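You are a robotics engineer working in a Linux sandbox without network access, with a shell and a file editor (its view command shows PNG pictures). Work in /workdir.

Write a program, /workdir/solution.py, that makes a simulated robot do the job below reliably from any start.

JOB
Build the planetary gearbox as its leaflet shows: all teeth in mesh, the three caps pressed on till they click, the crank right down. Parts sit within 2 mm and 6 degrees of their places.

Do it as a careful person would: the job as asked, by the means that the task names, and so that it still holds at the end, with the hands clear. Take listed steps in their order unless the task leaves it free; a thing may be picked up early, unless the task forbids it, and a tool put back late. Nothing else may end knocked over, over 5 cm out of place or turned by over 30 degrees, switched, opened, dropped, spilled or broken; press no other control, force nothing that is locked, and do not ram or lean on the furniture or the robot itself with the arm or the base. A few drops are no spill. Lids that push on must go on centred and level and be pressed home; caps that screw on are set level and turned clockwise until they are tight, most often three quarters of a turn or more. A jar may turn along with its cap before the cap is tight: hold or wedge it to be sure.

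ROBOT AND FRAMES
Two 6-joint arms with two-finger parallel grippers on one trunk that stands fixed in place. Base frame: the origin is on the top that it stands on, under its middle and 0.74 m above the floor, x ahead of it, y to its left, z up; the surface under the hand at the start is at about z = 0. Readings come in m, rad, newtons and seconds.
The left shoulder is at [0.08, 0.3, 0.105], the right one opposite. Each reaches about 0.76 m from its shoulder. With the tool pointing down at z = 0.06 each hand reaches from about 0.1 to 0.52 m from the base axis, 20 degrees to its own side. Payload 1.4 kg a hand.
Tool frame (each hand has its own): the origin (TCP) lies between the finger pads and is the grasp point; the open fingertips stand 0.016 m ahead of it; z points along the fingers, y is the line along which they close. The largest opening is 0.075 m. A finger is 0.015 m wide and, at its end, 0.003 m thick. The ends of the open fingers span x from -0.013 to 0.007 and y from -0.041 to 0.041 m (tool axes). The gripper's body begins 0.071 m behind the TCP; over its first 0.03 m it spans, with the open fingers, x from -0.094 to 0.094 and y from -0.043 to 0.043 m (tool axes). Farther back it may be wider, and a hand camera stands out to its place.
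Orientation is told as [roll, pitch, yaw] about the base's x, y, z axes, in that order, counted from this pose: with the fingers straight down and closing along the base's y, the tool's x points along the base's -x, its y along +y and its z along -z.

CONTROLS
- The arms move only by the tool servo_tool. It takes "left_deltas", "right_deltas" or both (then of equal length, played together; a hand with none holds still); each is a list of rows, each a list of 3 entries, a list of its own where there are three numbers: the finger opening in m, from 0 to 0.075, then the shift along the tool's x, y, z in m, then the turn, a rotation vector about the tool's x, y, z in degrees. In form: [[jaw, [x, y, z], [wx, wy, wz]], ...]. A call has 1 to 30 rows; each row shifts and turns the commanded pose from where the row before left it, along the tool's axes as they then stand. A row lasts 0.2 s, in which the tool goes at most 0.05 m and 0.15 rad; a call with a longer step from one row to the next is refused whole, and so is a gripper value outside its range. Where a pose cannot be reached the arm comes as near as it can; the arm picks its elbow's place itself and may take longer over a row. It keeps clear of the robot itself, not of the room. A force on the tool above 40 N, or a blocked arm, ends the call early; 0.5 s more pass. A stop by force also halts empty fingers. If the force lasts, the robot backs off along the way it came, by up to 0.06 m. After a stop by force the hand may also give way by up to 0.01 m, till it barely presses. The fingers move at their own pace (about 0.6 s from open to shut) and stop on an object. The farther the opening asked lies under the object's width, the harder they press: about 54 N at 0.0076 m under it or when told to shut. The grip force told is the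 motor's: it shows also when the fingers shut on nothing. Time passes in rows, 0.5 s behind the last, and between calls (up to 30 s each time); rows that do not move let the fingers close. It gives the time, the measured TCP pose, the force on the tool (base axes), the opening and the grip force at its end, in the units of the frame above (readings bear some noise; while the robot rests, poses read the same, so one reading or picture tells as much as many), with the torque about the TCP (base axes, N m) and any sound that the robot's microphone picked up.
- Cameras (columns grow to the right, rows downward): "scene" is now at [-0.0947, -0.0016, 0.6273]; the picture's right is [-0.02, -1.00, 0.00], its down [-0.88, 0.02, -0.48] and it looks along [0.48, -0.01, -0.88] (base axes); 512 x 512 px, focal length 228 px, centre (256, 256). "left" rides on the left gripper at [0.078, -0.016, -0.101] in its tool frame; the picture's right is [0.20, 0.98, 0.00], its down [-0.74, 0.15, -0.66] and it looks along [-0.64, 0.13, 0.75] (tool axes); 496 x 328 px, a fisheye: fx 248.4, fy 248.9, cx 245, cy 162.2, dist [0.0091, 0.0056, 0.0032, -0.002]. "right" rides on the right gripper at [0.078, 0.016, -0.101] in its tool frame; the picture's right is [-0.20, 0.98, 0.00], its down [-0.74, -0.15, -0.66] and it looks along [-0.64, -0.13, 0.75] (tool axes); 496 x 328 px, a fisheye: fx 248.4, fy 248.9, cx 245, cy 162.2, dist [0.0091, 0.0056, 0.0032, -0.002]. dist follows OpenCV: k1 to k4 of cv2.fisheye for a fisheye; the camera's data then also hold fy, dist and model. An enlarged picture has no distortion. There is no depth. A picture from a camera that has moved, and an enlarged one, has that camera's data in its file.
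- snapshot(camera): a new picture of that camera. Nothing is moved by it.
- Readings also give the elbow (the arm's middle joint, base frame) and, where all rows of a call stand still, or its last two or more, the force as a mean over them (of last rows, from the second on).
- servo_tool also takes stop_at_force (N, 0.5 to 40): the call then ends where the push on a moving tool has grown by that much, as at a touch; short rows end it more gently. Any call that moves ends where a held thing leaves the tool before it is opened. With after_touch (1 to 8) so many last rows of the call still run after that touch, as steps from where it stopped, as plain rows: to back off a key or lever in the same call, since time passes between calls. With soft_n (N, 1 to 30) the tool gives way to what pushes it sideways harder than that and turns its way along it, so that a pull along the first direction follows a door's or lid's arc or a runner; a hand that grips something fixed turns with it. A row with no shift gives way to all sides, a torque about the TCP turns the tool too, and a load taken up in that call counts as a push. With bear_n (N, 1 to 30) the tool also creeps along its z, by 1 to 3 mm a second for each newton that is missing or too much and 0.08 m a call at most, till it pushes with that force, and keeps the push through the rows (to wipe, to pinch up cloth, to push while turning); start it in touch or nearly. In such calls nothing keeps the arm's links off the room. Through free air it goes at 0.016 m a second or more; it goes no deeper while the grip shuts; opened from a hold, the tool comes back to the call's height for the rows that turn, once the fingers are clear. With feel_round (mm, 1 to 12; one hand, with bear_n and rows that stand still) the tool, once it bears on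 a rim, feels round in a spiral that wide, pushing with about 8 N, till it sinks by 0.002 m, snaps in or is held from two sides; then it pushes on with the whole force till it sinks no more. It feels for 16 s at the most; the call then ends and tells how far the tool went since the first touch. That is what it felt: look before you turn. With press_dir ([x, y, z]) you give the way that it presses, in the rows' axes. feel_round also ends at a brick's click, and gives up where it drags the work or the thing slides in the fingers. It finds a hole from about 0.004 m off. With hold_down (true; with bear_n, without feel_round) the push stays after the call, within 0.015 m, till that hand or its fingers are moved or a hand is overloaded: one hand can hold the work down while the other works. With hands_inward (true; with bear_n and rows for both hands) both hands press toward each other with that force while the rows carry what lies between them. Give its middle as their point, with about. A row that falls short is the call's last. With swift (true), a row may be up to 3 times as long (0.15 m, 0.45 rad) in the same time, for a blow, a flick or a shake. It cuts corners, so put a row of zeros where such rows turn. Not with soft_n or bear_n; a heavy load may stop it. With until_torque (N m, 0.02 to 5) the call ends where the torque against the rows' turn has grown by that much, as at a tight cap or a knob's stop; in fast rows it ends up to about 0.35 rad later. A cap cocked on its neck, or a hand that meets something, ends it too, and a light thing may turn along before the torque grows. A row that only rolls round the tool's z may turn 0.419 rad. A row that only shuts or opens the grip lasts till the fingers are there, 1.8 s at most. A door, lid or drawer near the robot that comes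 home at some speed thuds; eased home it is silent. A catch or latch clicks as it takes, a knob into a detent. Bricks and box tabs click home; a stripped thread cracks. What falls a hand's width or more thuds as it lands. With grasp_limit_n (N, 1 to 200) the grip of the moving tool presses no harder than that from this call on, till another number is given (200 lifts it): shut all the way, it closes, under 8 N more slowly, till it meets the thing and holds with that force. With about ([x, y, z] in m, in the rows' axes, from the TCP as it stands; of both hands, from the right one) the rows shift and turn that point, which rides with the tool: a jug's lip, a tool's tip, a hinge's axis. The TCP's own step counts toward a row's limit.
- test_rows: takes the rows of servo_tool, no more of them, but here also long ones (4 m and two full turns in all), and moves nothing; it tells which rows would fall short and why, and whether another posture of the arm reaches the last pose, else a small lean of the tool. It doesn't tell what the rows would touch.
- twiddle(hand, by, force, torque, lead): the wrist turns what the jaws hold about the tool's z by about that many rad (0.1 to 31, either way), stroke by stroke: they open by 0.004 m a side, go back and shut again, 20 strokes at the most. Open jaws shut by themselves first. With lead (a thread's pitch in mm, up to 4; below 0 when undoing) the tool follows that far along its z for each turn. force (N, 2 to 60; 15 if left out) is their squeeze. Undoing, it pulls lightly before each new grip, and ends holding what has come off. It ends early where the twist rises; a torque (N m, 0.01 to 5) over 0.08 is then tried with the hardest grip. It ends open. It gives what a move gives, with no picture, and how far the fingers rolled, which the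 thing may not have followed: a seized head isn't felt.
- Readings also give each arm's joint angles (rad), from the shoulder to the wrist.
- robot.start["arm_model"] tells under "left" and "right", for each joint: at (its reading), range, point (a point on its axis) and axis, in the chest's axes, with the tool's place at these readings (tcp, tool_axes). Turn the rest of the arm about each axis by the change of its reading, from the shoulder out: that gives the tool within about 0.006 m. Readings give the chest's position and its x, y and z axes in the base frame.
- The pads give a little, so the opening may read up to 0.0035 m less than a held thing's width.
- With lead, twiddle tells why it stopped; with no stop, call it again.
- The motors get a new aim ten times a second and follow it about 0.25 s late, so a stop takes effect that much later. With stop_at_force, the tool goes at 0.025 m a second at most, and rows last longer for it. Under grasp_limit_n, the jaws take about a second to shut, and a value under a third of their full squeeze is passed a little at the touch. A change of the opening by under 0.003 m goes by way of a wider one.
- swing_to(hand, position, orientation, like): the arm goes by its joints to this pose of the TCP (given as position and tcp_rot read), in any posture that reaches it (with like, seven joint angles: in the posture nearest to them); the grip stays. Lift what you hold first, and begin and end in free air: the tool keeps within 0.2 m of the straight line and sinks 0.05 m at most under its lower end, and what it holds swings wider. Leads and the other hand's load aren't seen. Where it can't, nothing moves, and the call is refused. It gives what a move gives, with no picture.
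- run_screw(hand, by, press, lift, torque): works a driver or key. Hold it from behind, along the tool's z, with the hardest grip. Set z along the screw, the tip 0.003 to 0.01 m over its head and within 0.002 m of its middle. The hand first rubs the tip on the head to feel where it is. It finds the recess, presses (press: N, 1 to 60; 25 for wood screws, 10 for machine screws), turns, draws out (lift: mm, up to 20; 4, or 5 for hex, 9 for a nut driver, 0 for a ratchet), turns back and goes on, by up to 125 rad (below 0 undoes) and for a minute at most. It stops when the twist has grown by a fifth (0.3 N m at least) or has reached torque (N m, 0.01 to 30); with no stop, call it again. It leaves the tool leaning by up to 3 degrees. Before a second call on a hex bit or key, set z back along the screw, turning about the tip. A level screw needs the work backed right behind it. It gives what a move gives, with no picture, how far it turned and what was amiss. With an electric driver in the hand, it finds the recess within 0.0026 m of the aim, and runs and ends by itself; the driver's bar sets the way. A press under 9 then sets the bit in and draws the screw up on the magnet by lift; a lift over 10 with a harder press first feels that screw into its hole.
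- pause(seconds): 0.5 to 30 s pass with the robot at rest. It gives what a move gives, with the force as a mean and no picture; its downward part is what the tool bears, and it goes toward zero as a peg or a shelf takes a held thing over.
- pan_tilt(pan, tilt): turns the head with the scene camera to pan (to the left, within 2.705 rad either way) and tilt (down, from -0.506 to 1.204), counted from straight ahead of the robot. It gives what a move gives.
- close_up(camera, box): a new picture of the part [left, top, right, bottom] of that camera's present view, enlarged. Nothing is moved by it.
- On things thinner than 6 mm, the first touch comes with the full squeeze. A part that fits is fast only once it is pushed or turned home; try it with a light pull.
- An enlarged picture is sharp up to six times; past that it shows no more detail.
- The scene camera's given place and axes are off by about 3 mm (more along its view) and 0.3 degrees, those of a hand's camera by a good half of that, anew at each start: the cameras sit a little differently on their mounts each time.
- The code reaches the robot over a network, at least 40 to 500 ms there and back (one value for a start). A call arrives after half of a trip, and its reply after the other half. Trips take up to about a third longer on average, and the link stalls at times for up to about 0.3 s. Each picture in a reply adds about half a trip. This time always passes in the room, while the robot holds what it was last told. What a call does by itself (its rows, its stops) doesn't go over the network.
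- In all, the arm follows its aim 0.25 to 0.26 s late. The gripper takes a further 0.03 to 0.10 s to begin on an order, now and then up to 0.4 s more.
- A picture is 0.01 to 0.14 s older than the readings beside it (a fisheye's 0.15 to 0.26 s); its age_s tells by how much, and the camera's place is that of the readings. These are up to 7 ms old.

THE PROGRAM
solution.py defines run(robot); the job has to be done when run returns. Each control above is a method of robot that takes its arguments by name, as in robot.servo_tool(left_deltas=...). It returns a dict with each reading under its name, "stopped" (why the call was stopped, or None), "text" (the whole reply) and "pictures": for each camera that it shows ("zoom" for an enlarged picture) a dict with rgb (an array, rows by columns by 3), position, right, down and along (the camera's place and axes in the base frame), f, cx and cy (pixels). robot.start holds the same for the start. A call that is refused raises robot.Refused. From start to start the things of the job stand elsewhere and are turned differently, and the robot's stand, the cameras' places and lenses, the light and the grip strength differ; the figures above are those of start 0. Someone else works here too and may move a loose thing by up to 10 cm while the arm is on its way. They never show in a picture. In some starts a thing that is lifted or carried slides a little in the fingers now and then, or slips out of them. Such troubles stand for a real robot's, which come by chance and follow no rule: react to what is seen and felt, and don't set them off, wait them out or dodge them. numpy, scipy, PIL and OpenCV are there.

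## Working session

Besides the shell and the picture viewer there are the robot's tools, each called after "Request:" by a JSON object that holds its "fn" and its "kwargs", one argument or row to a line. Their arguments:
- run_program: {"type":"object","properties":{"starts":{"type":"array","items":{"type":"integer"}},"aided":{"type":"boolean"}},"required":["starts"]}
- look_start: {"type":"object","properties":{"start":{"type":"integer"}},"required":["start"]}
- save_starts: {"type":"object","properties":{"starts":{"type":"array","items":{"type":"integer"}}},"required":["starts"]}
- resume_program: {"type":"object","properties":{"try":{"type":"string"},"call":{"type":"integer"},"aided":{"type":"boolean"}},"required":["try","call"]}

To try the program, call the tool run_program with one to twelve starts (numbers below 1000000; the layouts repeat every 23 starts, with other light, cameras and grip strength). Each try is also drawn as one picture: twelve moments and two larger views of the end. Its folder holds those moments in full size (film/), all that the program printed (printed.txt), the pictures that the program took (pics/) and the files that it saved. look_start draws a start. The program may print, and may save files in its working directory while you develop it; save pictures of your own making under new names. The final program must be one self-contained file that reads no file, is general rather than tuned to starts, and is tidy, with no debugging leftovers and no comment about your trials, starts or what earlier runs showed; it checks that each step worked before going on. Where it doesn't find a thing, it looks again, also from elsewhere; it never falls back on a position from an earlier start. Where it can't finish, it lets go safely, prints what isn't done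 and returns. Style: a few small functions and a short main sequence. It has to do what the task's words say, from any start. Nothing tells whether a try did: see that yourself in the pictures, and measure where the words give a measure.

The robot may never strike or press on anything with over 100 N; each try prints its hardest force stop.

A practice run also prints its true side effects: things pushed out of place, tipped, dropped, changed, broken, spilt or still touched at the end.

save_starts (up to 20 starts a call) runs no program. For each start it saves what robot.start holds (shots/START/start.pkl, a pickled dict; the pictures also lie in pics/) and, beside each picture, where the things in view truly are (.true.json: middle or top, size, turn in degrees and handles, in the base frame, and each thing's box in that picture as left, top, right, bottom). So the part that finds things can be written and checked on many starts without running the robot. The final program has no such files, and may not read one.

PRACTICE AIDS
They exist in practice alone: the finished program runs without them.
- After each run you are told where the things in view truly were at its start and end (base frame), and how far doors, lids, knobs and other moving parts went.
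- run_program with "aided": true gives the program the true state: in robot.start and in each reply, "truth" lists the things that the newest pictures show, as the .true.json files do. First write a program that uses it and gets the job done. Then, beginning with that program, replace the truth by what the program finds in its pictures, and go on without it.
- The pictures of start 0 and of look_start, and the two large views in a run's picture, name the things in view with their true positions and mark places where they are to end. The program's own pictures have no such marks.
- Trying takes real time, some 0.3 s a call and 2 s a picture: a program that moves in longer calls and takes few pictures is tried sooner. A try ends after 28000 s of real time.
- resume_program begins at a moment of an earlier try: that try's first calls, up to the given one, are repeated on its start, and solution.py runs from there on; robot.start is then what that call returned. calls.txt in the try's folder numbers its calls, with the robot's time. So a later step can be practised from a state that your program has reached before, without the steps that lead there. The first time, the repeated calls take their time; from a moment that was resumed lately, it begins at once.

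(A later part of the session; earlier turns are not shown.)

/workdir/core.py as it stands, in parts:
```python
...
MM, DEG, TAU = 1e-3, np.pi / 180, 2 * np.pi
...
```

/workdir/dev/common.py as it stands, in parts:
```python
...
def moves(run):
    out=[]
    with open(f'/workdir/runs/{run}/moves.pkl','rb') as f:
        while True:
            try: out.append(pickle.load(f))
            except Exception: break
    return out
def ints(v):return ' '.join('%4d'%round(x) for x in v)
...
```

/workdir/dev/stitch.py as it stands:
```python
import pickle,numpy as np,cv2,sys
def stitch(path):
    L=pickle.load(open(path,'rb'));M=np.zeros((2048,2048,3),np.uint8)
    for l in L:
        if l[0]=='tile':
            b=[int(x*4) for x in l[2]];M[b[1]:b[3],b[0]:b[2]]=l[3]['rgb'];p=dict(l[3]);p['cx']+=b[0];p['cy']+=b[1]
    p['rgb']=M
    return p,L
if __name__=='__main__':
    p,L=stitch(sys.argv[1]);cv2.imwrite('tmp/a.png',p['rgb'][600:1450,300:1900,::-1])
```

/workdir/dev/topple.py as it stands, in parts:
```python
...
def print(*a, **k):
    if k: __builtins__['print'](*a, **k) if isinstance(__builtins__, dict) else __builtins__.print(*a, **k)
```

```bash
cd /workdir && cat src/85_place.py src/90_main.py
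```

```text
# ---------------------------------------------------------------- putting it in its place

ENTERED = 1.3 * MM


def put_down(hold, step):
    """Lowers the held part till the table holds it back, to be taken anew."""
    arm, goal = hold.arm, detour_move(hold.bench, hold.part, hold.ways(), step).goal
    hold.bench.approach(arm, hold.tool_for(goal))
    with suppress(Trouble):
        hold.see_part()
    for height in np.array([52, 41, 30, 19, 8, -3]) * MM:
        tool = hold.tool_for(raised(goal, height))
        arm.move(tool, 0.015 if height > 0.05 else 3 * MM, free=False)
        if arm.tool[2, 3] > tool[2, 3] + 7 * MM and height < 0.05:
            break
    hold.check()
    hold.let_go(SPREAD)


def bring(hold, step, goal):
    """Carries the held part over the base, the crank at first beside the hexagon that it would hide; gives the
    part's place on the base, in step with the teeth as they now stand."""
    bench, arm = hold.bench, hold.arm
    place = inv(bench.base.pose) @ goal
    tool = hold.tool_for(goal) @ frame((0, 0.028 * arm.sign * (step.kind is CRANK), 0))
    bench.approach(arm, tool)
    if arm.height > 0.13:
        hold.see_part(STEADY)
        arm.move(arm.lookout(tool, max(TRAVEL_HEIGHT, 0.07 + tool[2, 3] - goal[2, 3])))
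    hold.see_both(0.05)
    if step.meets:
        bench.see_fitted(arm, step.meets, [hold.part])
    place = inv(bench.base.pose) @ step.nearest_place(bench, bench.base.pose @ place)
    arm.move(hold.tool_for(raised(bench.base.pose @ place, step.entry + 0.01)))
    hold.see_both()
    return place


def take_aim(hold, gate, tolerance):
    """Hovers just above a gate, so that a dip of the shoulder leads into it."""
    bench, arm, kind = hold.bench, hold.arm, hold.part.kind
    for k in range(7):
        miss = hold.miss(gate)
        note("aim", miss, arm)
        if miss[2] < -ENTERED:
            return
        slant = norm(miss[3:5])
        if 0.6 * MM + slant * kind.radius < miss[2] < 7 * MM and norm(miss[:2]) < 3.5 * MM and slant < 1.5 * DEG:
            J, spin = arm.motion(hold.point), -miss[5] * (kind.repeats and abs(miss[5]) > 0.7 * DEG)
            way = (bench.base.pose @ gate)[:3, 3] - hold.point - spin * J[:3, 5]
            wrist = solve(J[:3, [1, 3, 4]], way)[1:]
            if norm(J[:2, 3:5] @ wrist) < tolerance * (1 + k / 6) and not spin:
                return
            arm.trim_wrist(np.r_[wrist, spin], np.r_[0.65 * tolerance / norm(J[:2, 3:5], axis=0), 5e-3])
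        else:
            arm.settle(hold.tool_for(bench.base.pose @ raised(gate, 4 * MM)), 1.8 * MM)
        hold.see_both()


def thread(hold, gate, tolerance):
    """Dips the held part through a gate; where it meets the rim it is rocked, then lifted and aimed a little aside."""
    def entered():
        hold.see_both()
        note("dip", hold.miss(gate), hold.arm)
        return hold.miss(gate)[2] < -ENTERED

    for k in range(7):
        take_aim(hold, gate @ frame(apply(rz(2.4 * k), (0.3 * MM * np.sqrt(max(0, k - 1)), 0, 0))), tolerance)
        hold.arm.dip(hold.point, hold.miss(gate)[2] + 4 * MM)
        if entered():
            return
        hold.arm.bear(hold.point, 5, 0.02)
        if entered():
            return
        hold.arm.dip(hold.point, -4 * MM)
        hold.see_both()
    raise Trouble(f"the {hold.part.kind.name} does not go in")


def lower(hold, place, forces):
    """Slides the held part down to a place, rocking it where it sticks."""
    for force in forces:
        miss = hold.miss(place)
        if miss[2] < MM and norm(miss[:2]) < 1.3 * MM:
            break
        if force and miss[2] > MM:
            hold.arm.bear(hold.point, force, 0.018)
        hold.arm.move(hold.tool_for(hold.bench.base.pose @ raised(place, -1.5 * MM)), 2 * MM, free=False)
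        hold.see_both()
        note("lower", hold.miss(place), hold.arm)


def rest_crank(hold, place, force):
    """Leans the crank onto the cap under it, as its knob would, presses it down and draws its hub back to the axis."""
    arm = hold.arm
    arm.move(hold.tool_for(hold.bench.base.pose @ place @ frame((-2 * MM, 0, 0)) @ ry(4.5 * DEG)), MM, free=False)
    arm.bear(hold.point, force)
    arm.nudge(hold.point, -3.5 * MM * hold.part.pose[:2, 0])


def seat(hold, step):
    """Lowers a part that has entered, presses it ever harder till it clicks if it needs that, and lets go.
    The crank takes the sun along and is turned over a cap."""
    bench, arm = hold.bench, hold.arm
    if step.kind is CRANK:
        bench.gears(SUN)[0].pose = bench.base.pose @ SUN_STEP.seat @ rz(TAU / 4)
    place = inv(bench.base.pose) @ step.nearest_place(bench, hold.part.pose)
    try:
        lower(hold, raised(place, step.let_go), (0,) if step.kind is CAP else (0, 5, 8))
        for force in step.presses:
            if step.kind is CRANK:
                rest_crank(hold, place, force)
            elif not arm.clicked:
                arm.bear(hold.point, force)
    finally:
        hold.let_go(RELEASE)
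    hold.part.pose = raised(hold.part.pose, -step.let_go)


def inspect(bench, arm, part, step):
    """Whether a part that was let go sits in its place; if so, it counts as fitted from now on."""
    on_base, top = inv(bench.base.pose) @ part.pose, max(p.points[:, 2].max() for p in [part, *bench.assembly()])
    arm.move(raised(arm.tool, max(0, top + 0.022 - arm.tool[2, 3])))
    arm.set_jaw(OPEN)
    bench.see_base(arm, 6 * MM, [part])
    part.pose = bench.base.pose @ on_base
    part.pose = bench.track(arm, part, arm.look(part.points, 14 * MM), 8 * MM)
    miss = step.miss(bench, part)
    note("sits", miss, arm)
    height, slant = 2.5 if arm.clicked else 1.6, 5.5 if part.kind in (SUN, CRANK) else 3.5
    if norm(miss[:2]) < 1.8 * MM and miss[2] < height * MM and norm(miss[3:5]) < slant * DEG:
        bench.loose.remove(part)
        bench.fitted.append(part)
    return part in bench.fitted


def is_threaded(hold, step):
    """Whether a part that has to be pressed home is on its post already, so that it must not be pulled at."""
    hold.check()
    if not step.presses or norm(step.miss(hold.bench, hold.part)[:2]) > 0.015:
        return False
    hold.see_both(0.015)
    miss = step.miss(hold.bench, hold.part)
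    return norm(miss[:2]) < 2.5 * MM and miss[2] < step.entry - ENTERED


def deliver(hold, step):
    """Threads the held part into its place; where that cannot be done from this grip, it is put down instead."""
    hold.lift()
    if hold.tries:
        hold.tries -= 1
        hold.see_part()
        move = direct_move(hold.bench, hold.ways(), step, hold.bench.obstacles(), np.inf)
        if move:
            place = bring(hold, step, move.goal)
            for height, tolerance in step.gates:
                thread(hold, raised(place, height), tolerance)
            return True
    put_down(hold, step)
    return False
# ---------------------------------------------------------------- the job

ATTEMPTS = 12


def attempt(bench, step):
    """One go at a step; true if its part now sits in its place. One that is about there gets a second look first."""
    if not bench.hold:
        part = bench.nearest(step.kind)
        move = go_to(bench, part, step)
        if norm(step.miss(bench, part)[:2]) < 0.03:
            bench.see_base(move.arm, 0.05, [part])
            if inspect(bench, move.arm, part, step):
                return True
        take(bench, move.arm, part, move.grasp)
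    hold = bench.hold
    if not (is_threaded(hold, step) or deliver(hold, step)):
        return False
    seat(hold, step)
    return inspect(bench, hold.arm, hold.part, step)


def accomplish(bench, steps):
    """Works at the first of the steps till its part sits. After any trouble the loose parts are sought anew."""
    bench.setbacks, bench.tried, bench.sought, troubled = 0, [], [], False
    for _ in range(ATTEMPTS):
        try:
            if troubled or not bench.nearest(steps[0].kind):
                bench.survey([step.kind for step in steps])
            troubled = False
            if attempt(bench, steps[0]):
                return True
        except (Trouble, bench.robot.Refused) as trouble:
            print(f"Fitting the {steps[0].kind.name}: {trouble}.")
            bench.setbacks, troubled = bench.setbacks + 1, True
    return False


def withdraw(bench, steps):
    """Puts down what is still held and takes the hands clear."""
    if bench.hold and not bench.hold.is_lost():
        with suppress(Trouble, bench.robot.Refused):
            put_down(bench.hold, steps[0])
    for arm in bench.arms:
        with suppress(Trouble, bench.robot.Refused):
            bench.park(arm)


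def run(robot):
    bench, steps = Bench(robot), list(STEPS)
    for arm in bench.arms:
        arm.find_own_fingers()
    while steps and accomplish(bench, steps):
        steps.pop(0)
    withdraw(bench, steps)
    print("Not fitted: " + ", ".join(step.kind.name for step in steps) if steps else "The gearbox is built.")
```

```bash
cd /workdir && cat dev/common.py dev/log.py dev/run1.py tools/show.py; sed -n 1,200p runs/045_start39/dev.txt | cut -c1-220 | sed -n 25,110p
```

```text
import sys;sys.path[:0]=['/workdir','/workdir/dev']
from core import *
import pickle,json,time,glob
from stitch import stitch
from vis import save
np.set_printoptions(precision=2,suppress=True,linewidth=200)
NAMES={'gearbox base':'base','red-sealed bearing':'bearing','ring gear':'ring','planet gear':'planet','sun gear':'sun','three-armed carrier':'carrier','post cap':'cap','crank':'crank'}
def truth(start):
    out=[]
    for t in json.load(open(f'/workdir/shots/{start%23}/pics/000_scene.true.json'))['things']:
        if t['name'] in NAMES:
            k=NAMES[t['name']];T=frame([*t['centre'][:2],max(0,t['foot_top_z'][0])])@rz(t['yaw']*DEG)
            if k=='crank':T=T@frame((-.022,0,0))
            if k=='carrier':T=T@frame((0,-.013,0))
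            out.append((k,T,t['tilt']))
    return out
def overlay(view,items,scale=1.5,others=(),gamma=1):
    im=cv2.resize((255*(view.rgb/255)**gamma).astype(np.uint8),None,fx=scale,fy=scale,interpolation=cv2.INTER_CUBIC)
    for k,(m,T) in enumerate(items):
        P,n,_=m.outline(T,view,[x for j,x in enumerate(items) if j!=k]+list(others))
        for u in (view.project(T,P)+0.5)*scale-0.5:
            cv2.circle(im,tuple(int(x) for x in np.round(u*16)),9,[(0,255,0),(0,255,255),(255,0,255)][k%3],-1,cv2.LINE_AA,4)
    return im
def read_tool(reply, side):
    R = Rotation.from_euler("xyz", reply[side + "_tcp_rot"]).as_matrix()
    return frame(reply[side + "_position"], R) @ FINGERS_DOWN

KINDS={k.name:k for k in (BASE,BEARING,RING,PLANET,SUN,CARRIER,CAP,CRANK)}
def looks(run):
    out=[]
    with open(f'/workdir/runs/{run}/looks.pkl','rb') as f:
        while True:
            try: out.append(pickle.load(f))
            except Exception: break
    return {l['n']:l for l in out}
def views_of(l):
    return [View(dict(rgb=cv2.imdecode(p,1),f=f,cx=c[0]+.5,cy=c[1]+.5),T,cast) for p,f,c,T,cast in l['views']]
def screens_of(l):
    return [(finger_mesh(l['gap']),l['tool'])]+[(KINDS[n].mesh,T) for n,T in l['others'] if norm(T[:3,3]-l['guess'][:3,3])<.2]
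def pic(path):
    d=json.load(open(path.replace('.png','.json')));d['rgb']=cv2.imread(path)[...,::-1].copy()
    return d
def moves(run):
    out=[]
    with open(f'/workdir/runs/{run}/moves.pkl','rb') as f:
        while True:
            try: out.append(pickle.load(f))
            except Exception: break
    return out
def ints(v):return ' '.join('%4d'%round(x) for x in v)
def panoramas(run):
    """stitched scene views of a run, in order"""
    out=[];last=-9
    for f in sorted(glob.glob(f'/workdir/runs/{run}/pics/*_zoom.json'),key=lambda f:int(f.split('/')[-1].split('_')[0])):
        d=json.load(open(f));n=int(f.split('/')[-1].split('_')[0])
        if d['position'][2]<0.55:continue
        if not out or any((t['cx'],t['cy'])==(d['cx'],d['cy']) for t in out[-1]):out.append([])
        last=n;out[-1].append(pic(f.replace('.json','.png')))
    V=[]
    for tiles in out:
        rgb=np.zeros((2048,2048,3),np.uint8)
        for t in tiles:
            i,j=(int(round((1024-t[k])/512))*512 for k in('cx','cy'));rgb[j:j+512,i:i+512]=t['rgb'];w=dict(t,rgb=rgb,cx=t['cx']+i,cy=t['cy']+j)
        V.append(View(w,camera_pose(w),colour_cast(rgb)))
    return V
class Fake:
    def __init__(s,start):s.start=pickle.load(open(f'/workdir/shots/{start%23}/start.pkl','rb'))
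    def test_rows(s,**k):return dict(text='')
def checkpoint(run,call=None):
    import core
    fs=sorted(glob.glob(f'/workdir/runs/{run}/ckpt_*.pkl'),key=lambda f:int(f.split('_')[-1][:-4]))
    u=pickle.Unpickler(open(fs[-1] if call is None else f'/workdir/runs/{run}/ckpt_{call}.pkl','rb'))
    u.persistent_load=lambda s:None if s=='r' else KINDS[s[1:]] if s[0]=='k' else getattr(core,s[1:])
    b=u.load();b.__dict__.setdefault('sought',[]);b.__dict__.setdefault('leaflets',np.zeros(TABLE_SIZE,bool));b.tried=[t for t in b.tried if len(t)==2];[a.__dict__.setdefault('height',TRAVEL_HEIGHT) for a in b.arms];return b
import pickle, time, traceback, sys, types
np.set_printoptions(precision=1, suppress=True, linewidth=200, floatmode='fixed')
DEV = dict(n=0, calls=0, step='', log=open('looks.pkl', 'wb'), txt=open('dev.txt', 'w'), moves=open('moves.pkl', 'wb'))
ALL = {k.name: k for k in (BASE, BEARING, RING, PLANET, SUN, CARRIER, CAP, CRANK)}
def say(*a):
    print(*a, file=DEV['txt'], flush=True)
def fmt(v): return ' '.join('%.1f' % x for x in v)
def note(tag, miss, arm):
    r = arm.reply
    say('  ', tag, '#%d' % DEV['n'], '[%s | %s]' % (fmt(miss[:3] * 1e3), fmt(miss[3:] / DEG)), 'F', fmt(r[arm.side + '_wrist_force']), 'g%.1f' % (arm.gap * 1e3), 's %.2f %.2f' % (DEV.get('spart', 0), DEV.get('sbase', 0)))
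def pack(views): return [(cv2.imencode('.png', v.rgb.astype(np.uint8))[1], v.f, v.centre, v.pose, v.cast) for v in views]
_track = Bench.track
def track(self, arm, part, view, within, also=(), **k):
    if len(view.rgb) > 600: return _track(self, arm, part, view, within, also)
    views = [view]
    DEV['n'] += 1; guess = part.pose; pose = None; DEV['score'] = 0
    try:
        pose = _track(self, arm, part, view, within, also, **k)
        return pose
    finally:
        DEV['sbase' if part.kind is BASE else 'spart'] = DEV['score']
        pickle.dump(dict(n=DEV['n'], step=DEV['step'], kind=part.kind.name, guess=guess, pose=pose, score=DEV['score'], gap=arm.gap, tool=arm.tool, q=arm.q, side=arm.side,
            views=pack(views), call=DEV['calls'], within=within,
            others=[(o.kind.name, o.pose) for o in [*also, *self.assembly()] if o is not part]), DEV['log']); DEV['log'].flush()
Bench.track = track
_follow = Bench.follow_base
def follow_base(self, arm, view, within, also=()):
    if len(view.rgb) > 600: return _follow(self, arm, view, within, also)
    DEV['n'] += 1; guess = self.base.pose; pose = None; DEV['bscore'] = 0
    others = [(o.kind.name, o.pose) for o in [*also, *self.fitted]]
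    try:
        _follow(self, arm, view, within, also); pose = self.base.pose
    finally:
        DEV['sbase'] = DEV['bscore']
        if within > 0.01: say('   base #%d' % DEV['n'], fmt(between(guess, self.base.pose) * np.repeat([1e3, 1 / DEG], 3)), 's%.2f' % DEV['bscore'])
        pickle.dump(dict(n=DEV['n'], step=DEV['step'], kind='base', guess=guess, pose=pose, score=DEV['bscore'], gap=arm.gap, tool=arm.tool, q=arm.q, side=arm.side,
            views=pack([view]), call=DEV['calls'], within=within, others=others), DEV['log']); DEV['log'].flush()
Bench.follow_base = follow_base
_find = find
def find(kind, plan, others=(), floor=0.0):
    r = _find(kind, plan, others, floor)
    if len(plan.view.rgb) < 600:
        DEV['n'] += 1
        say('   find #%d' % DEV['n'], kind.name, ['%s t%.0f s%.2f' % (fmt(f.pose[:3, 3] * 1e3), tilt(f.pose) / DEG, f.score) for f in r])
        pickle.dump(dict(n=DEV['n'], step=DEV['step'], kind='find ' + kind.name, views=pack([plan.view]), floor=floor, found=[f.pose for f in r], call=DEV['calls']), DEV['log'])
    return r
_read = Bench.read
def read(self, plan, *a):
    _read(self, plan, *a)
    say('  survey call', DEV['calls'], ['%s %.0f %.0f t%.0f' % (p.kind.name[:4], *p.middle[:2] * 1e3, tilt(p.pose) / DEG) for p in [self.base] + self.loose])
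Bench.read = read
_fit = fit
def fit(*a, **k):
    r = _fit(*a, **k); DEV['score'] = max(DEV.get('score', 0), r.score)
    if a[0] is BASE.mesh: DEV['bscore'] = max(DEV.get('bscore', 0), r.score)
    return r
_note = Arm.note
def armnote(self, reply):
    _note(self, reply)
    pickle.dump((DEV['calls'], DEV['step'], self.side, getattr(self, 'aim', self.q), self.q, self.bias, {k: v for k, v in reply.items() if k not in ('pictures', 'truth', 'arm_model')}), DEV['moves']); DEV['moves'].flush()
    extra = {k: v for k, v in reply.items() if not k.startswith(('left', 'right', 'chest', 'head', 'text', 'time', 'truth', 'pictures', 'arm_model')) and v}
    if extra: say('   call %d t%.0f' % (DEV['calls'], reply['time']), extra)
Arm.note = armnote
_take = take
def take(bench, arm, part, grasp):
    say('  take', arm.side, fmt(part.pose[:3, 3] * 1e3), 'tilt %.0f lean %.0f' % (tilt(part.pose) / DEG, 180 - tilt(grasp.pose) / DEG), 'off', fmt(arm.offset / DEG), 'foot', fmt((arm.foot - arm.plate) * 1e3))
    return _take(bench, arm, part, grasp)
class Counting:
    def __init__(self, robot): self._r = robot
    def __getattr__(self, name):
        a = getattr(self._r, name)
        if name in ('start', 'Refused'): return a
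        def call(**k):
            DEV['calls'] += 1
            return a(**k)
        return call
CLASSES = {c.__name__: c for c in (Bench, Arm, Part, Hold)}
class Saver(pickle.Pickler):
    def persistent_id(self, o):
        if isinstance(o, Kind): return 'k' + o.name
        if isinstance(o, Counting): return 'r'
        if isinstance(o, type) and o.__name__ in CLASSES: return 'c' + o.__name__
def load(path, robot):
    u = pickle.Unpickler(open(path, 'rb'))
    u.persistent_load = lambda s: robot if s == 'r' else (ALL if s[0] == 'k' else CLASSES)[s[1:]]
    return u.load()
_attempt = attempt
def attempt(bench, step, *a):
    DEV['step'] = STEPS.index(step)
    say(DEV['step'], step.kind.name, 'call', DEV['calls'], 't%.0f cpu%.0f' % (max(x.reply['time'] for x in bench.arms), time.process_time()))
    with open('ckpt_%d.pkl' % DEV['calls'], 'wb') as f: Saver(f).dump(bench)
    try:
        return _attempt(bench, step, *a)
    except Trouble as e:
        say('TROUBLE', e, '#%d call %d' % (DEV['n'], DEV['calls']), '<'.join(f.name for f in traceback.extract_tb(e.__traceback__)[:1:-1]))
        raise
_survey = Bench.survey
def survey(self, wanted):
    try: return _survey(self, wanted)
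    except Trouble as e:
        say('TROUBLE', e, '#0 call %d' % DEV['calls'], '<'.join(f.name for f in traceback.extract_tb(e.__traceback__)[:0:-1]))
        raise
Bench.survey = survey
_run = run
_Bench = Bench
def Bench(robot):
    if not RESUME: return _Bench(robot)
    DEV['calls'] = RESUME[1]
    b = load('/workdir/runs/%s/ckpt_%d.pkl' % RESUME[:2], robot)
    for k, v in dict(setbacks=0, sought=[], leaflets=np.ones(TABLE_SIZE, bool)).items(): b.__dict__.setdefault(k, v)
    for a in b.arms:
        a.__dict__.setdefault('height', TRAVEL_HEIGHT)
    b.tried = []
    Arm.find_own_fingers = lambda self: True
    return b
_accomplish = accomplish
def accomplish(bench, steps):
    k = len(STEPS) - len(steps)
    if k < len(bench.fitted): return True
    if RESUME and len(RESUME) > 2 and k > RESUME[2]: return False
    return _accomplish(bench, steps)
ATTEMPTS = 8
def run(robot):
    try: _run(Counting(robot))
    except Exception: say(traceback.format_exc()[-900:])
    say('END call', DEV['calls'], 'cpu%.0f' % time.process_time())
import sys;sys.path.insert(0,'/workdir/dev')
from common import *
# show.py cols scale run:n,n,... ...
ims=[]
for a in sys.argv[3:]:
    run,ns=a.split(':');L=looks(run)
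    for n in ns.split(','):
        raw=n.endswith('r');l=L[int(n.rstrip('r'))];V=views_of(l)
        if l['kind'].startswith('find'):items,S=[(KINDS[l['kind'][5:]].mesh,T) for T in l['found']],[]
        else:
            S=screens_of(l);items=[(KINDS[l['kind']].mesh,l['guess'] if l['pose'] is None else l['pose']),S[0]];S=S[1:]
        im=overlay(V[0],[] if raw else items,float(sys.argv[2]),S,0.7);cv2.putText(im,'%s #%s'%(run,n),(4,14),0,.45,(255,255,0));ims.append(im)
save('/workdir/tmp/a.png',ims,int(sys.argv[1]))
TROUBLE the ring gear is not where it was #33 call 137 track<track<see_part<see_both<take_aim<thread<deliver
  survey call 149 ['base 107 -140 t0', 'plan 179 1 t0', 'plan 255 35 t0', 'plan 270 -53 t0', 'sun  139 -445 t0', 'carr 300 -379 t0', 'cap 298 -124 t0', 'cap 399 -62 t0', 'cap 338 -182 t0', 'cran 371 -242 t0']
1 ring gear call 149 t220 cpu40
1 ring gear call 161 t250 cpu49
   find #35 ring gear ['362.3 60.4 -4.7 t1 s0.73']
  take left 362.3 60.4 -4.7 tilt 1 lean 0 off -0.3 1.3 -1.0 0.8 1.4 0.7 foot 4.3 0.6 0.3
   reach #36 [-2.5 3.0 -13.8 | 0.2 -0.1 -0.3] F 0.0 0.8 1.6 g22.9 s 0.66 0.59
   reach #37 [0.5 0.3 -15.4 | -0.2 0.0 0.1] F -0.5 0.0 -0.8 g22.9 s 0.67 0.59
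   reach #38 [0.6 0.2 -1.0 | -0.1 -0.0 0.0] F 0.8 0.2 0.6 g22.9 s 0.65 0.59
   base #42 0.3 -0.1 0.1 0.1 -0.0 -2.2 s0.53
   aim #44 [0.3 -0.7 27.3 | -4.8 -0.2 -0.2] F 0.9 2.3 5.2 g10.5 s 0.67 0.57
TROUBLE the ring gear has swung in the fingers #45 call 199 see_part<see_both<take_aim<thread<deliver
  survey call 213 ['base 107 -140 t0', 'plan 179 1 t0', 'plan 255 35 t0', 'plan 270 -53 t0', 'sun  139 -445 t0', 'carr 300 -379 t0', 'cap 298 -124 t0', 'cap 399 -62 t0', 'cap 338 -182 t0', 'cran 371 -242 t0']
1 ring gear call 213 t319 cpu59
   base #49 -0.6 -0.7 -0.3 -0.2 0.4 -2.1 s0.56
   aim #51 [5.6 -0.5 25.1 | -6.7 -0.9 0.3] F 0.7 3.7 2.4 g10.5 s 0.64 0.61
TROUBLE the ring gear is not where it was #52 call 236 track<track<see_part<see_both<take_aim<thread<deliver
  survey call 250 ['base 107 -140 t0', 'plan 179 1 t0', 'plan 255 35 t0', 'plan 270 -53 t0', 'sun  139 -445 t0', 'carr 300 -379 t0', 'cap 298 -124 t0', 'cap 399 -62 t0', 'cap 338 -182 t0', 'cran 371 -242 t0']
1 ring gear call 250 t381 cpu68
1 ring gear call 264 t420 cpu75
   find #54 ring gear ['361.6 20.0 -3.6 t1 s0.79']
  take left 361.6 20.0 -3.6 tilt 1 lean 0 off -0.4 1.3 -1.0 0.9 1.6 1.2 foot 4.5 0.7 0.8
   reach #55 [-0.3 1.9 -14.4 | 0.1 0.2 -0.0] F -2.7 1.1 -0.5 g23.1 s 0.67 0.61
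   reach #56 [-1.3 1.4 0.1 | 0.1 -0.1 -0.2] F 0.6 0.1 0.1 g23.1 s 0.68 0.61
   reach #57 [-0.7 -0.5 -1.1 | -0.0 -0.0 -0.0] F -0.1 0.3 -0.9 g23.1 s 0.68 0.61
   reach #58 [-1.4 -0.6 0.1 | 0.0 -0.2 -0.0] F 0.7 -1.1 -0.2 g23.1 s 0.65 0.61
   reach #59 [1.1 -0.3 1.2 | -0.1 0.3 -0.0] F 0.8 -0.3 -0.1 g23.1 s 0.69 0.61
   base #63 0.7 -0.7 0.6 0.2 -0.2 -1.7 s0.56
   aim #65 [1.8 -2.7 27.2 | -5.2 0.7 -0.4] F 1.6 0.4 4.9 g10.6 s 0.68 0.53
   aim #67 [1.1 -2.9 23.9 | -8.0 1.7 -0.6] F 2.4 4.5 5.2 g11.5 s 0.66 0.52
   aim #69 [2.3 -4.4 20.4 | -11.7 0.9 -0.4] F 0.6 2.9 4.5 g12.9 s 0.62 0.56
TROUBLE the ring gear is not where it was #70 call 324 track<track<see_part<see_both<take_aim<thread<deliver
  survey call 338 ['base 107 -139 t0', 'plan 179 1 t0', 'plan 255 35 t0', 'plan 270 -53 t0', 'sun  139 -445 t0', 'carr 300 -379 t0', 'cap 298 -124 t0', 'cap 399 -62 t0', 'cap 338 -182 t0', 'cran 371 -242 t0']
1 ring gear call 338 t513 cpu88
TROUBLE the ring gear is not where it was #71 call 341 track<track<see_part<deliver
END call 357 cpu98
```

```bash
cd /workdir && ls runs/045_start39 runs/045_start39/film; cat runs/045_start39/printed.txt | cut -c1-200; cat src/25_kinds.py src/50_kinematics.py
```

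```text
runs/045_start39:
calls.txt
ckpt_116.pkl
ckpt_149.pkl
ckpt_16.pkl
ckpt_161.pkl
ckpt_213.pkl
ckpt_250.pkl
ckpt_264.pkl
ckpt_338.pkl
ckpt_66.pkl
dev.txt
film
film.png
looks.pkl
moves.pkl
pics
printed.txt
solution.py

runs/045_start39/film:
00_0s.png
01_46s.png
02_72s.png
03_88s.png
04_120s.png
05_154s.png
06_201s.png
07_252s.png
08_317s.png
09_372s.png
10_469s.png
11_567s.png
Fitting the ring gear: the ring gear is not where it was.
Fitting the ring gear: the ring gear is not where it was.
Fitting the ring gear: the ring gear has swung in the fingers.
Fitting the ring gear: the ring gear is not where it was.
Fitting the ring gear: the ring gear is not where it was.
Fitting the ring gear: the ring gear is not where it was.
Not fitted: ring gear, planet gear, planet gear, planet gear, sun gear, carrier, cap, cap, cap, crank
# ---------------------------------------------------------------- kinds of part

# Where the pads meet a part (mm), the heading of the hand, how far the tips reach past that point, and the width.
# A spare pinch only serves to fetch a part from where no other reaches it; the more spare, the less sure it is.
Pinch = namedtuple("Pinch", "point heading depth width spare")


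def pinches(point, count, depth, width, headings=(0,), first=0.0, spare=0):
    angles = first + np.arange(count) * TAU / count
    return [Pinch(apply(rz(a), point), a + h * DEG, depth, width, spare) for a in angles for h in headings]


class Kind:
    """Shape and colour of a part, how often it repeats in a turn, and where it may be held."""

    def __init__(self, name, mesh, colour, repeats, holds, most_tilt=90, peg=0.0, rest_tilt=0.0):
        self.name, self.mesh, self.colour, self.repeats, self.holds = name, mesh, colour, repeats, holds
        self.most_tilt, self.peg, self.rest_tilt = most_tilt, peg, rest_tilt
        self.points = self.painted = mesh.scatter(2500)
        self.pitch = self.period = TAU / repeats if repeats else 1e-6
        self.middle = self.points.mean(0)
        self.radius = norm(self.points - self.middle, axis=1).max()

    def spins(self, step):
        """Turns about its axis that look different."""
        return np.linspace(0, self.period, max(3, round(self.period / step)) if self.repeats else 1, endpoint=False)


BASE = Kind("base", base_mesh(), "dark", 1, [], 0)
BEARING = Kind("bearing", bearing_mesh(), "red", 0, pinches((0, 0, 6.2), 24, 1.9, 22), peg=18 * MM)
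RING = Kind("ring gear", ring_mesh(), "pale", 42, pinches((56.6, 0, 9.5), 21, 4.5, 10.8, (90, -90), TAU / 84), 30)
PLANET = Kind("planet gear", planet_mesh(), "orange", 15, pinches((0, 0, 10.5), 30, 3.5, 41.5, (90,)))
SUN = Kind("sun gear", sun_mesh(), "yellow", 12, pinches((0, 0, 37), 36, 5, 18), 110, rest_tilt=28 * DEG)
CARRIER = Kind("carrier", carrier_mesh(), "pale", 3, pinches((0, 27, 2.3), 3, 2.6, 18, (90, -90)), 50, 19 * MM)
CAP = Kind("cap", cap_mesh(), "red", 0, pinches((0, 0, 8.5), 24, 4.5, 16), 180)
CRANK = Kind("crank", crank_mesh(), "blue", 1, pinches((0, 0, 5.3), 2, 3.3, 26), 180)
PLANET.holds += pinches((17.5, 0, 8), 15, 3.5, 25.5, (0, 180), TAU / 30, spare=1)
PLANET.holds += pinches((22, 0, 8), 15, 3.5, 10, (0, 180), TAU / 30, spare=1.25)
SUN.holds += pinches((0, 0, 12), 36, 4, 34, spare=1)
CARRIER.holds += pinches((0, 50, 2.3), 3, 2.6, 18, (90, -90), spare=1)
CRANK.holds += pinches((48, 0, 23), 1, 5, 15.5, range(0, 360, 30), spare=1)
SUN.period = TAU / 6
BEARING.painted = lathe([(r, 7) for r in np.linspace(6.5, 9.3, 6)], 120).reshape(-1, 3)


class Part:
    """A part where it was last seen. Its anchor is the place where the scene camera saw it lie flat, if any."""

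    def __init__(self, kind, pose):
        self.kind, self.pose, self.anchor = kind, pose, None

    @property
    def points(self):
        return apply(self.pose, self.kind.points)

    @property
    def middle(self):
        return apply(self.pose, self.kind.middle)
# ---------------------------------------------------------------- arm kinematics

UPPER_ARM, FOREARM, FOREARM_BEND, WRIST = 0.264, 0.25224, 0.2402, 0.074
SHOULDER_OUT, SHOULDER_UP = 0.02, 0.105
FINGERS_DOWN, FINGERTIPS = ry(np.pi), frame((0, 0, 0.013))
WRIST_TO_TOOL = FINGERS_DOWN @ frame((0.044, 0, 0.166))
LOWEST = np.array([-2.55, -1.5, 0.42, -1.51, -1.5, -2.03])
HIGHEST = np.array([2.55, 2.03, 3.02, 1.51, 1.5, 2.03])


def forward(foot, q):
    """Tool pose for the joint angles heading, shoulder, elbow, wrist pitch, wrist roll and spin."""
    fore, pitch = q[1] + q[2] - FOREARM_BEND, q[1] + q[2] + q[3] - np.pi
    out = SHOULDER_OUT + UPPER_ARM * np.sin(q[1]) + FOREARM * np.sin(fore) - WRIST * np.sin(pitch)
    up = SHOULDER_UP + UPPER_ARM * np.cos(q[1]) + FOREARM * np.cos(fore) - WRIST * np.cos(pitch)
    return frame(foot) @ rz(q[0]) @ frame((out, 0, up)) @ ry(pitch) @ rx(q[4]) @ rz(q[5]) @ WRIST_TO_TOOL


def backward(foot, T):
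    """Joint angles for a tool pose; beyond reach the arm comes out straight."""
    W = T @ inv(WRIST_TO_TOOL)
    x, y, z = W[:3, 3] - foot
    heading = np.arctan2(y, x)
    R = rz(-heading) @ W
    pitch, roll, spin = np.arctan2(R[0, 2], R[2, 2]), -np.arcsin(R[1, 2]), np.arctan2(R[1, 0], R[1, 1])
    out, up = np.hypot(x, y) - SHOULDER_OUT + WRIST * np.sin(pitch), z - SHOULDER_UP + WRIST * np.cos(pitch)
    bend = np.arccos(np.clip((out**2 + up**2 - UPPER_ARM**2 - FOREARM**2) / (2 * UPPER_ARM * FOREARM), -1, 1))
    shoulder = np.arctan2(out, up) - np.arctan2(FOREARM * np.sin(bend), UPPER_ARM + FOREARM * np.cos(bend))
    elbow = bend + FOREARM_BEND
    return np.array([heading, shoulder, elbow, pitch + np.pi - shoulder - elbow, roll, spin])


def jacobian(foot, q, point):
    """How a point that rides on the tool shifts and turns with each joint."""
    riding = inv(forward(foot, q)) @ frame(point)
    return np.array([between(frame(point), forward(foot, q + d) @ riding) for d in 1e-5 * np.eye(6)]).T / 1e-5
```

```bash
cd /workdir && export OMP_NUM_THREADS=1 OPENBLAS_NUM_THREADS=1 && sed -n 1,25p runs/045_start39/dev.txt | cut -c1-200; cat > dev/t60.py <<'E'
from common import *
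run='045_start39'
for c,step,side,aim,q,bias,r in moves(run):
    if 80<=c<=102 or 305<=c<=325:
        print(c,side,'aim',ints(aim/DEG),'q',ints(q/DEG),'d',np.round((aim-q)/DEG,1),'pos',ints(np.array(r[side+'_position'])*1e3),'F',r[side+'_wrist_force'],'T',r[side+'_torque'], 'elb',ints(np.array(r['right_elbow'])*1e3),ints(np.array(r['right_position'])*1e3))
E
cd dev && python t60.py; cd ..; python - <<'E'
import cv2,numpy as np,glob
fs=sorted(glob.glob('/workdir/runs/045_start39/film/*.png'))
print([cv2.imread(f).shape for f in fs][:1])
E
```

```text
  survey call 16 ['base 107 -140 t0', 'bear 175 -376 t0', 'ring 390 97 t0', 'plan 179 1 t0', 'plan 255 35 t0', 'plan 270 -53 t0', 'sun  139 -445 t0', 'carr 300 -379 t0', 'cap 298 -124 t0', 'cap 399 -6
0 bearing call 16 t14 cpu18
   find #1 bearing ['168.2 -379.0 18.0 t3 s0.87']
  take right 174.1 -376.1 18.2 tilt 1 lean 0 off -0.5 0.1 -0.1 0.0 1.4 0.2 foot 2.4 -0.7 -0.3
   reach #2 [0.6 -1.0 -8.2 | -0.1 -0.9 -0.4] F -0.1 -0.4 -1.3 g34.0 s 0.76 0.00
   reach #3 [0.5 0.4 0.0 | 0.1 -0.0 0.2] F 0.4 -0.1 -0.7 g34.0 s 0.75 0.00
   base #6 -0.5 -0.2 3.0 0.5 1.2 -0.3 s0.79
   aim #8 [1.0 2.8 9.2 | 0.7 -0.2 0.2] F -0.3 0.6 1.2 g20.7 s 0.75 0.79
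   aim #10 [-0.9 -1.1 4.6 | -0.5 0.2 -0.3] F -0.1 -0.7 -0.7 g20.7 s 0.76 0.82
   aim #12 [-1.3 -2.4 3.9 | -0.5 0.4 -0.3] F 0.2 0.5 -1.5 g20.7 s 0.75 0.83
   dip #14 [0.4 0.6 -3.1 | 2.2 -1.0 -0.2] F -0.3 -1.3 1.6 g20.7 s 0.79 0.79
   sits #16 [0.4 0.5 -0.2 | 0.4 -0.1 -0.2] F -0.8 -0.5 0.1 g74.8 s 0.76 0.80
1 ring gear call 66 t100 cpu22
   find #17 ring gear ['381.9 91.9 1.0 t1 s0.68']
  take left 388.1 96.0 0.0 tilt 0 lean 0 off 0.0 0.3 -0.2 0.2 0.5 0.2 foot 6.0 1.9 0.6
   reach #18 [0.6 -0.9 -14.4 | -0.2 0.5 0.0] F -0.3 0.2 0.4 g22.9 s 0.66 0.80
   reach #19 [0.1 -0.6 0.2 | -0.2 0.0 -0.1] F 0.0 0.0 1.2 g22.9 s 0.66 0.80
   base #23 1.0 0.8 5.9 -0.8 0.5 -1.9 s0.54
   aim #25 [1.1 -1.7 23.2 | -8.7 -3.0 -1.1] F 1.8 -3.4 3.6 g11.4 s 0.63 0.51
TROUBLE the ring gear is not where it was #26 call 104 track<track<see_part<see_both<take_aim<thread<deliver
  survey call 116 ['base 107 -140 t0', 'plan 179 1 t0', 'plan 255 35 t0', 'plan 270 -53 t0', 'sun  139 -445 t0', 'carr 300 -379 t0', 'cap 298 -124 t0', 'cap 399 -62 t0', 'cap 338 -182 t0', 'cran 371 -
1 ring gear call 116 t176 cpu32
   base #30 -0.2 0.7 0.7 -0.4 0.3 -2.6 s0.63
   aim #32 [3.5 -0.2 25.9 | -5.9 -1.9 -0.9] F 1.1 2.8 2.5 g10.6 s 0.66 0.59
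TROUBLE the ring gear is not where it was #33 call 137 track<track<see_part<see_both<take_aim<thread<deliver
81 left aim  -22   29   92   58    0   28 q  -22   29   92   58   -1   28 d [-0.  -0.1  0.  -0.   0.1 -0. ] pos  377  150   20 F [0.0, -0.5, 0.3] T [0.04, -0.02, -0.02] elb  -71 -301  321  330 -299  437
82 left aim  -22   27   90   62    0   28 q  -22   28   90   61   -1   28 d [ 0.1 -1.2 -0.5  0.4  0.   0. ] pos  377  150   31 F [-0.8, -0.2, -1.9] T [0.07, -0.04, 0.02] elb  -71 -301  321  330 -299  437
83 left aim  -22   26   68   86   -1   28 q  -22   26   68   85   -1   28 d [ 0.1  0.3 -0.5  0.2 -0.1 -0. ] pos  374  151  144 F [-2.1, 1.4, -2.5] T [0.02, -0.05, 0.01] elb  -71 -301  321  330 -299  437
84 left aim  -22   26   68   86   -1   28 q  -22   26   68   85   -1   28 d [ 0.   0.3 -0.5  0.2 -0.1 -0. ] pos  374  151  144 F [-2.1, 0.1, -1.5] T [-0.01, -0.04, -0.02] elb  -71 -301  321  330 -299  437
86 left aim  -76   36   53   86   -1   25 q  -76   35   53   86    0   24 d [-0.1  0.4 -0.3  0.1 -0.2  0.3] pos  140  -94  145 F [-0.1, 3.0, -2.1] T [0.0, -0.05, 0.0] elb  -72 -301  321  330 -299  438
87 left aim  -76   36   53   86   -1   25 q  -76   35   53   86    0   24 d [-0.1  0.4 -0.3  0.1 -0.2  0.3] pos  140  -94  145 F [-0.3, 3.2, -1.9] T [0.01, -0.01, -0.04] elb  -72 -301  321  330 -299  438
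88 left aim  -76   36   53   86   -1   25 q  -76   35   53   86    0   24 d [-0.1  0.3 -0.2  0.1 -0.2  0.2] pos  140  -94  145 F [-0.8, 2.8, -0.7] T [-0.02, -0.03, 0.01] elb  -72 -301  321  330 -299  438
90 left aim  -76   43   50   86    0   25 q  -76   42   51   86    0   24 d [-0.1  0.9 -0.6 -0.   0.   0.4] pos  142 -103  108 F [-0.9, 2.0, -0.1] T [0.0, -0.01, 0.02] elb  -72 -301  321  330 -299  438
91 left aim  -76   43   50   86    0   25 q  -76   42   51   86    0   24 d [-0.1  0.9 -0.6 -0.   0.   0.4] pos  142 -103  108 F [-0.1, 1.9, 0.4] T [0.02, -0.02, 0.01] elb  -72 -301  321  330 -299  438
94 left aim  -75   43   63   74   -2   22 q  -75   42   62   75   -2   22 d [-0.1  1.4  0.6 -0.1  0.8 -0.4] pos  146 -106   63 F [1.6, -2.4, 4.6] T [-0.28, 0.22, 0.1] elb  -72 -301  321  330 -299  438
95 left aim  -75   43   63   74   -2   22 q  -75   42   62   75   -2   22 d [-0.1  1.4  0.6 -0.1  0.8 -0.4] pos  146 -106   63 F [1.8, -3.4, 3.6] T [-0.29, 0.21, 0.11] elb  -72 -301  321  330 -299  438
98 left aim  -78   51   50   85    5   26 q  -77   48   51   84    3   26 d [-0.8  3.2 -1.   0.4  2.1  0.6] pos  145 -107   66 F [1.1, 4.1, 3.9] T [-0.41, 0.33, 0.08] elb  -72 -302  321  330 -299  438
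99 left aim  -78   51   50   85    5   26 q  -77   49   49   85    4   26 d [-0.8  2.6  0.5 -0.5  1.4  0.6] pos  146 -108   66 F [0.7, 1.6, 3.3] T [-0.3, 0.32, 0.08] elb  -72 -301  321  330 -299  438
100 left aim  -78   52   51   84    5   26 q  -77   49   50   84    4   26 d [-0.8  2.7  0.9 -0.2  1.3  0.3] pos  146 -109   60 F [2.5, -1.6, 6.2] T [-0.45, 0.4, 0.1] elb  -72 -302  321  330 -299  438
101 left aim  -78   52   51   84    5   26 q  -77   49   50   84    4   26 d [-0.8  2.5  0.9  0.6  1.3  0.2] pos  146 -109   57 F [2.0, 3.4, 4.8] T [-0.4, 0.4, 0.2] elb  -72 -302  321  330 -299  438
102 left aim  -78   52   51   85    5   26 q  -77   50   49   84    4   26 d [-0.8  1.9  1.3  0.2  1.3 -0.1] pos  146 -109   57 F [2.7, 1.7, 3.7] T [-0.37, 0.37, 0.16] elb  -72 -302  321  330 -299  438
305 left aim  -77   47   57   79    2   25 q  -76   44   58   78    0   24 d [-1.1  3.1 -0.7  0.7  2.1  0.5] pos  144 -106   63 F [1.2, 4.9, 4.7] T [-0.44, 0.37, 0.03] elb  -72 -302  321  334 -298  429
306 left aim  -77   47   57   79    2   25 q  -76   45   57   79    1   24 d [-1.   2.6  0.3 -0.1  1.8  0.5] pos  144 -107   63 F [1.3, 4.1, 4.6] T [-0.54, 0.39, 0.04] elb  -72 -302  321  334 -298  429
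307 left aim  -77   47   57   79    2   25 q  -76   45   57   79    1   24 d [-1.   2.6  0.3 -0.1  1.8  0.5] pos  144 -107   63 F [2.4, 4.5, 5.2] T [-0.48, 0.41, 0.05] elb  -72 -302  321  334 -298  429
310 left aim  -79   53   48   86    6   28 q  -78   50   47   87    5   27 d [-1.   2.9  0.9 -0.7  1.7  1. ] pos  143 -107   64 F [1.4, 5.8, 5.7] T [-0.57, 0.47, 0.1] elb  -72 -302  321  334 -298  429
311 left aim  -79   53   49   85    7   28 q  -78   50   49   86    5   27 d [-1.2  3.   0.9 -0.4  1.9  0.8] pos  143 -107   58 F [1.7, 3.1, 6.6] T [-0.47, 0.42, 0.13] elb  -72 -302  321  334 -298  429
312 left aim  -79   53   49   86    7   27 q  -78   50   49   86    5   27 d [-1.   3.   0.1  0.3  1.8  0.1] pos  143 -107   58 F [2.4, 4.1, 5.8] T [-0.53, 0.46, 0.2] elb  -72 -302  321  334 -298  429
313 left aim  -79   53   49   86    7   28 q  -78   50   49   85    5   27 d [-0.9  3.3 -0.6  1.   1.6  0.3] pos  143 -107   58 F [2.1, 2.9, 5.4] T [-0.5, 0.47, 0.18] elb  -72 -302  321  334 -298  429
314 left aim  -79   53   48   87    7   27 q  -78   51   48   86    5   27 d [-0.9  2.6  0.1  0.3  1.5  0. ] pos  143 -108   58 F [1.2, 3.5, 4.8] T [-0.42, 0.4, 0.19] elb  -72 -302  321  334 -298  429
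315 left aim  -79   53   48   87    7   27 q  -78   51   48   86    5   27 d [-0.9  2.6  0.1  0.3  1.4  0. ] pos  143 -108   58 F [0.6, 2.9, 4.5] T [-0.46, 0.39, 0.11] elb  -72 -302  321  334 -298  429
318 left aim  -81   51   52   84   12   31 q  -80   49   51   84   10   31 d [-1.1  1.6  0.9  0.3  1.8  0.6] pos  142 -108   57 F [2.8, -2.3, 6.3] T [-0.5, 0.54, 0.12] elb  -72 -302  321  334 -298  429
319 left aim  -81   52   51   85   12   31 q  -80   50   50   85   10   31 d [-1.1  2.5  1.1  0.4  1.7 -0.1] pos  142 -108   56 F [2.6, -0.2, 6.1] T [-0.5, 0.53, 0.2] elb  -72 -302  321  334 -298  429
320 left aim  -81   52   52   85   12   31 q  -80   50   51   84   10   31 d [-1.   2.6  1.3  0.7  1.5 -0.2] pos  142 -109   54 F [2.5, 2.1, 5.8] T [-0.52, 0.53, 0.21] elb  -72 -302  321  334 -298  429
321 left aim  -81   52   52   85   12   31 q  -80   50   52   83   11   31 d [-0.9  1.8  0.5  2.2  1.4 -0.6] pos  140 -109   44 F [0.6, -0.6, 3.3] T [-0.28, 0.31, 0.17] elb  -72 -302  321  334 -298  429
322 left aim  -80   51   51   86   12   31 q  -80   51   50   85   11   31 d [-0.6 -0.2  0.7  1.2  1.3 -0.5] pos  141 -108   46 F [1.1, -1.6, 1.5] T [-0.15, 0.19, 0.11] elb  -72 -302  321  334 -298  430
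323 left aim  -80   51   51   86   12   31 q  -80   51   50   85   11   31 d [-0.6 -0.2  0.7  1.2  1.3 -0.5] pos  141 -108   46 F [1.7, -0.1, 2.0] T [-0.19, 0.19, 0.12] elb  -73 -302  321  334 -298  430
325 left aim  -81   34   55   88   12   32 q  -81   35   56   87   12   32 d [-0.2 -0.8 -0.8  0.5  0.3  0.3] pos  136  -82  136 F [0.1, -1.6, 0.0] T [-0.01, -0.03, -0.02] elb  -73 -302  321  334 -298  430
[(400, 640, 3)]
```

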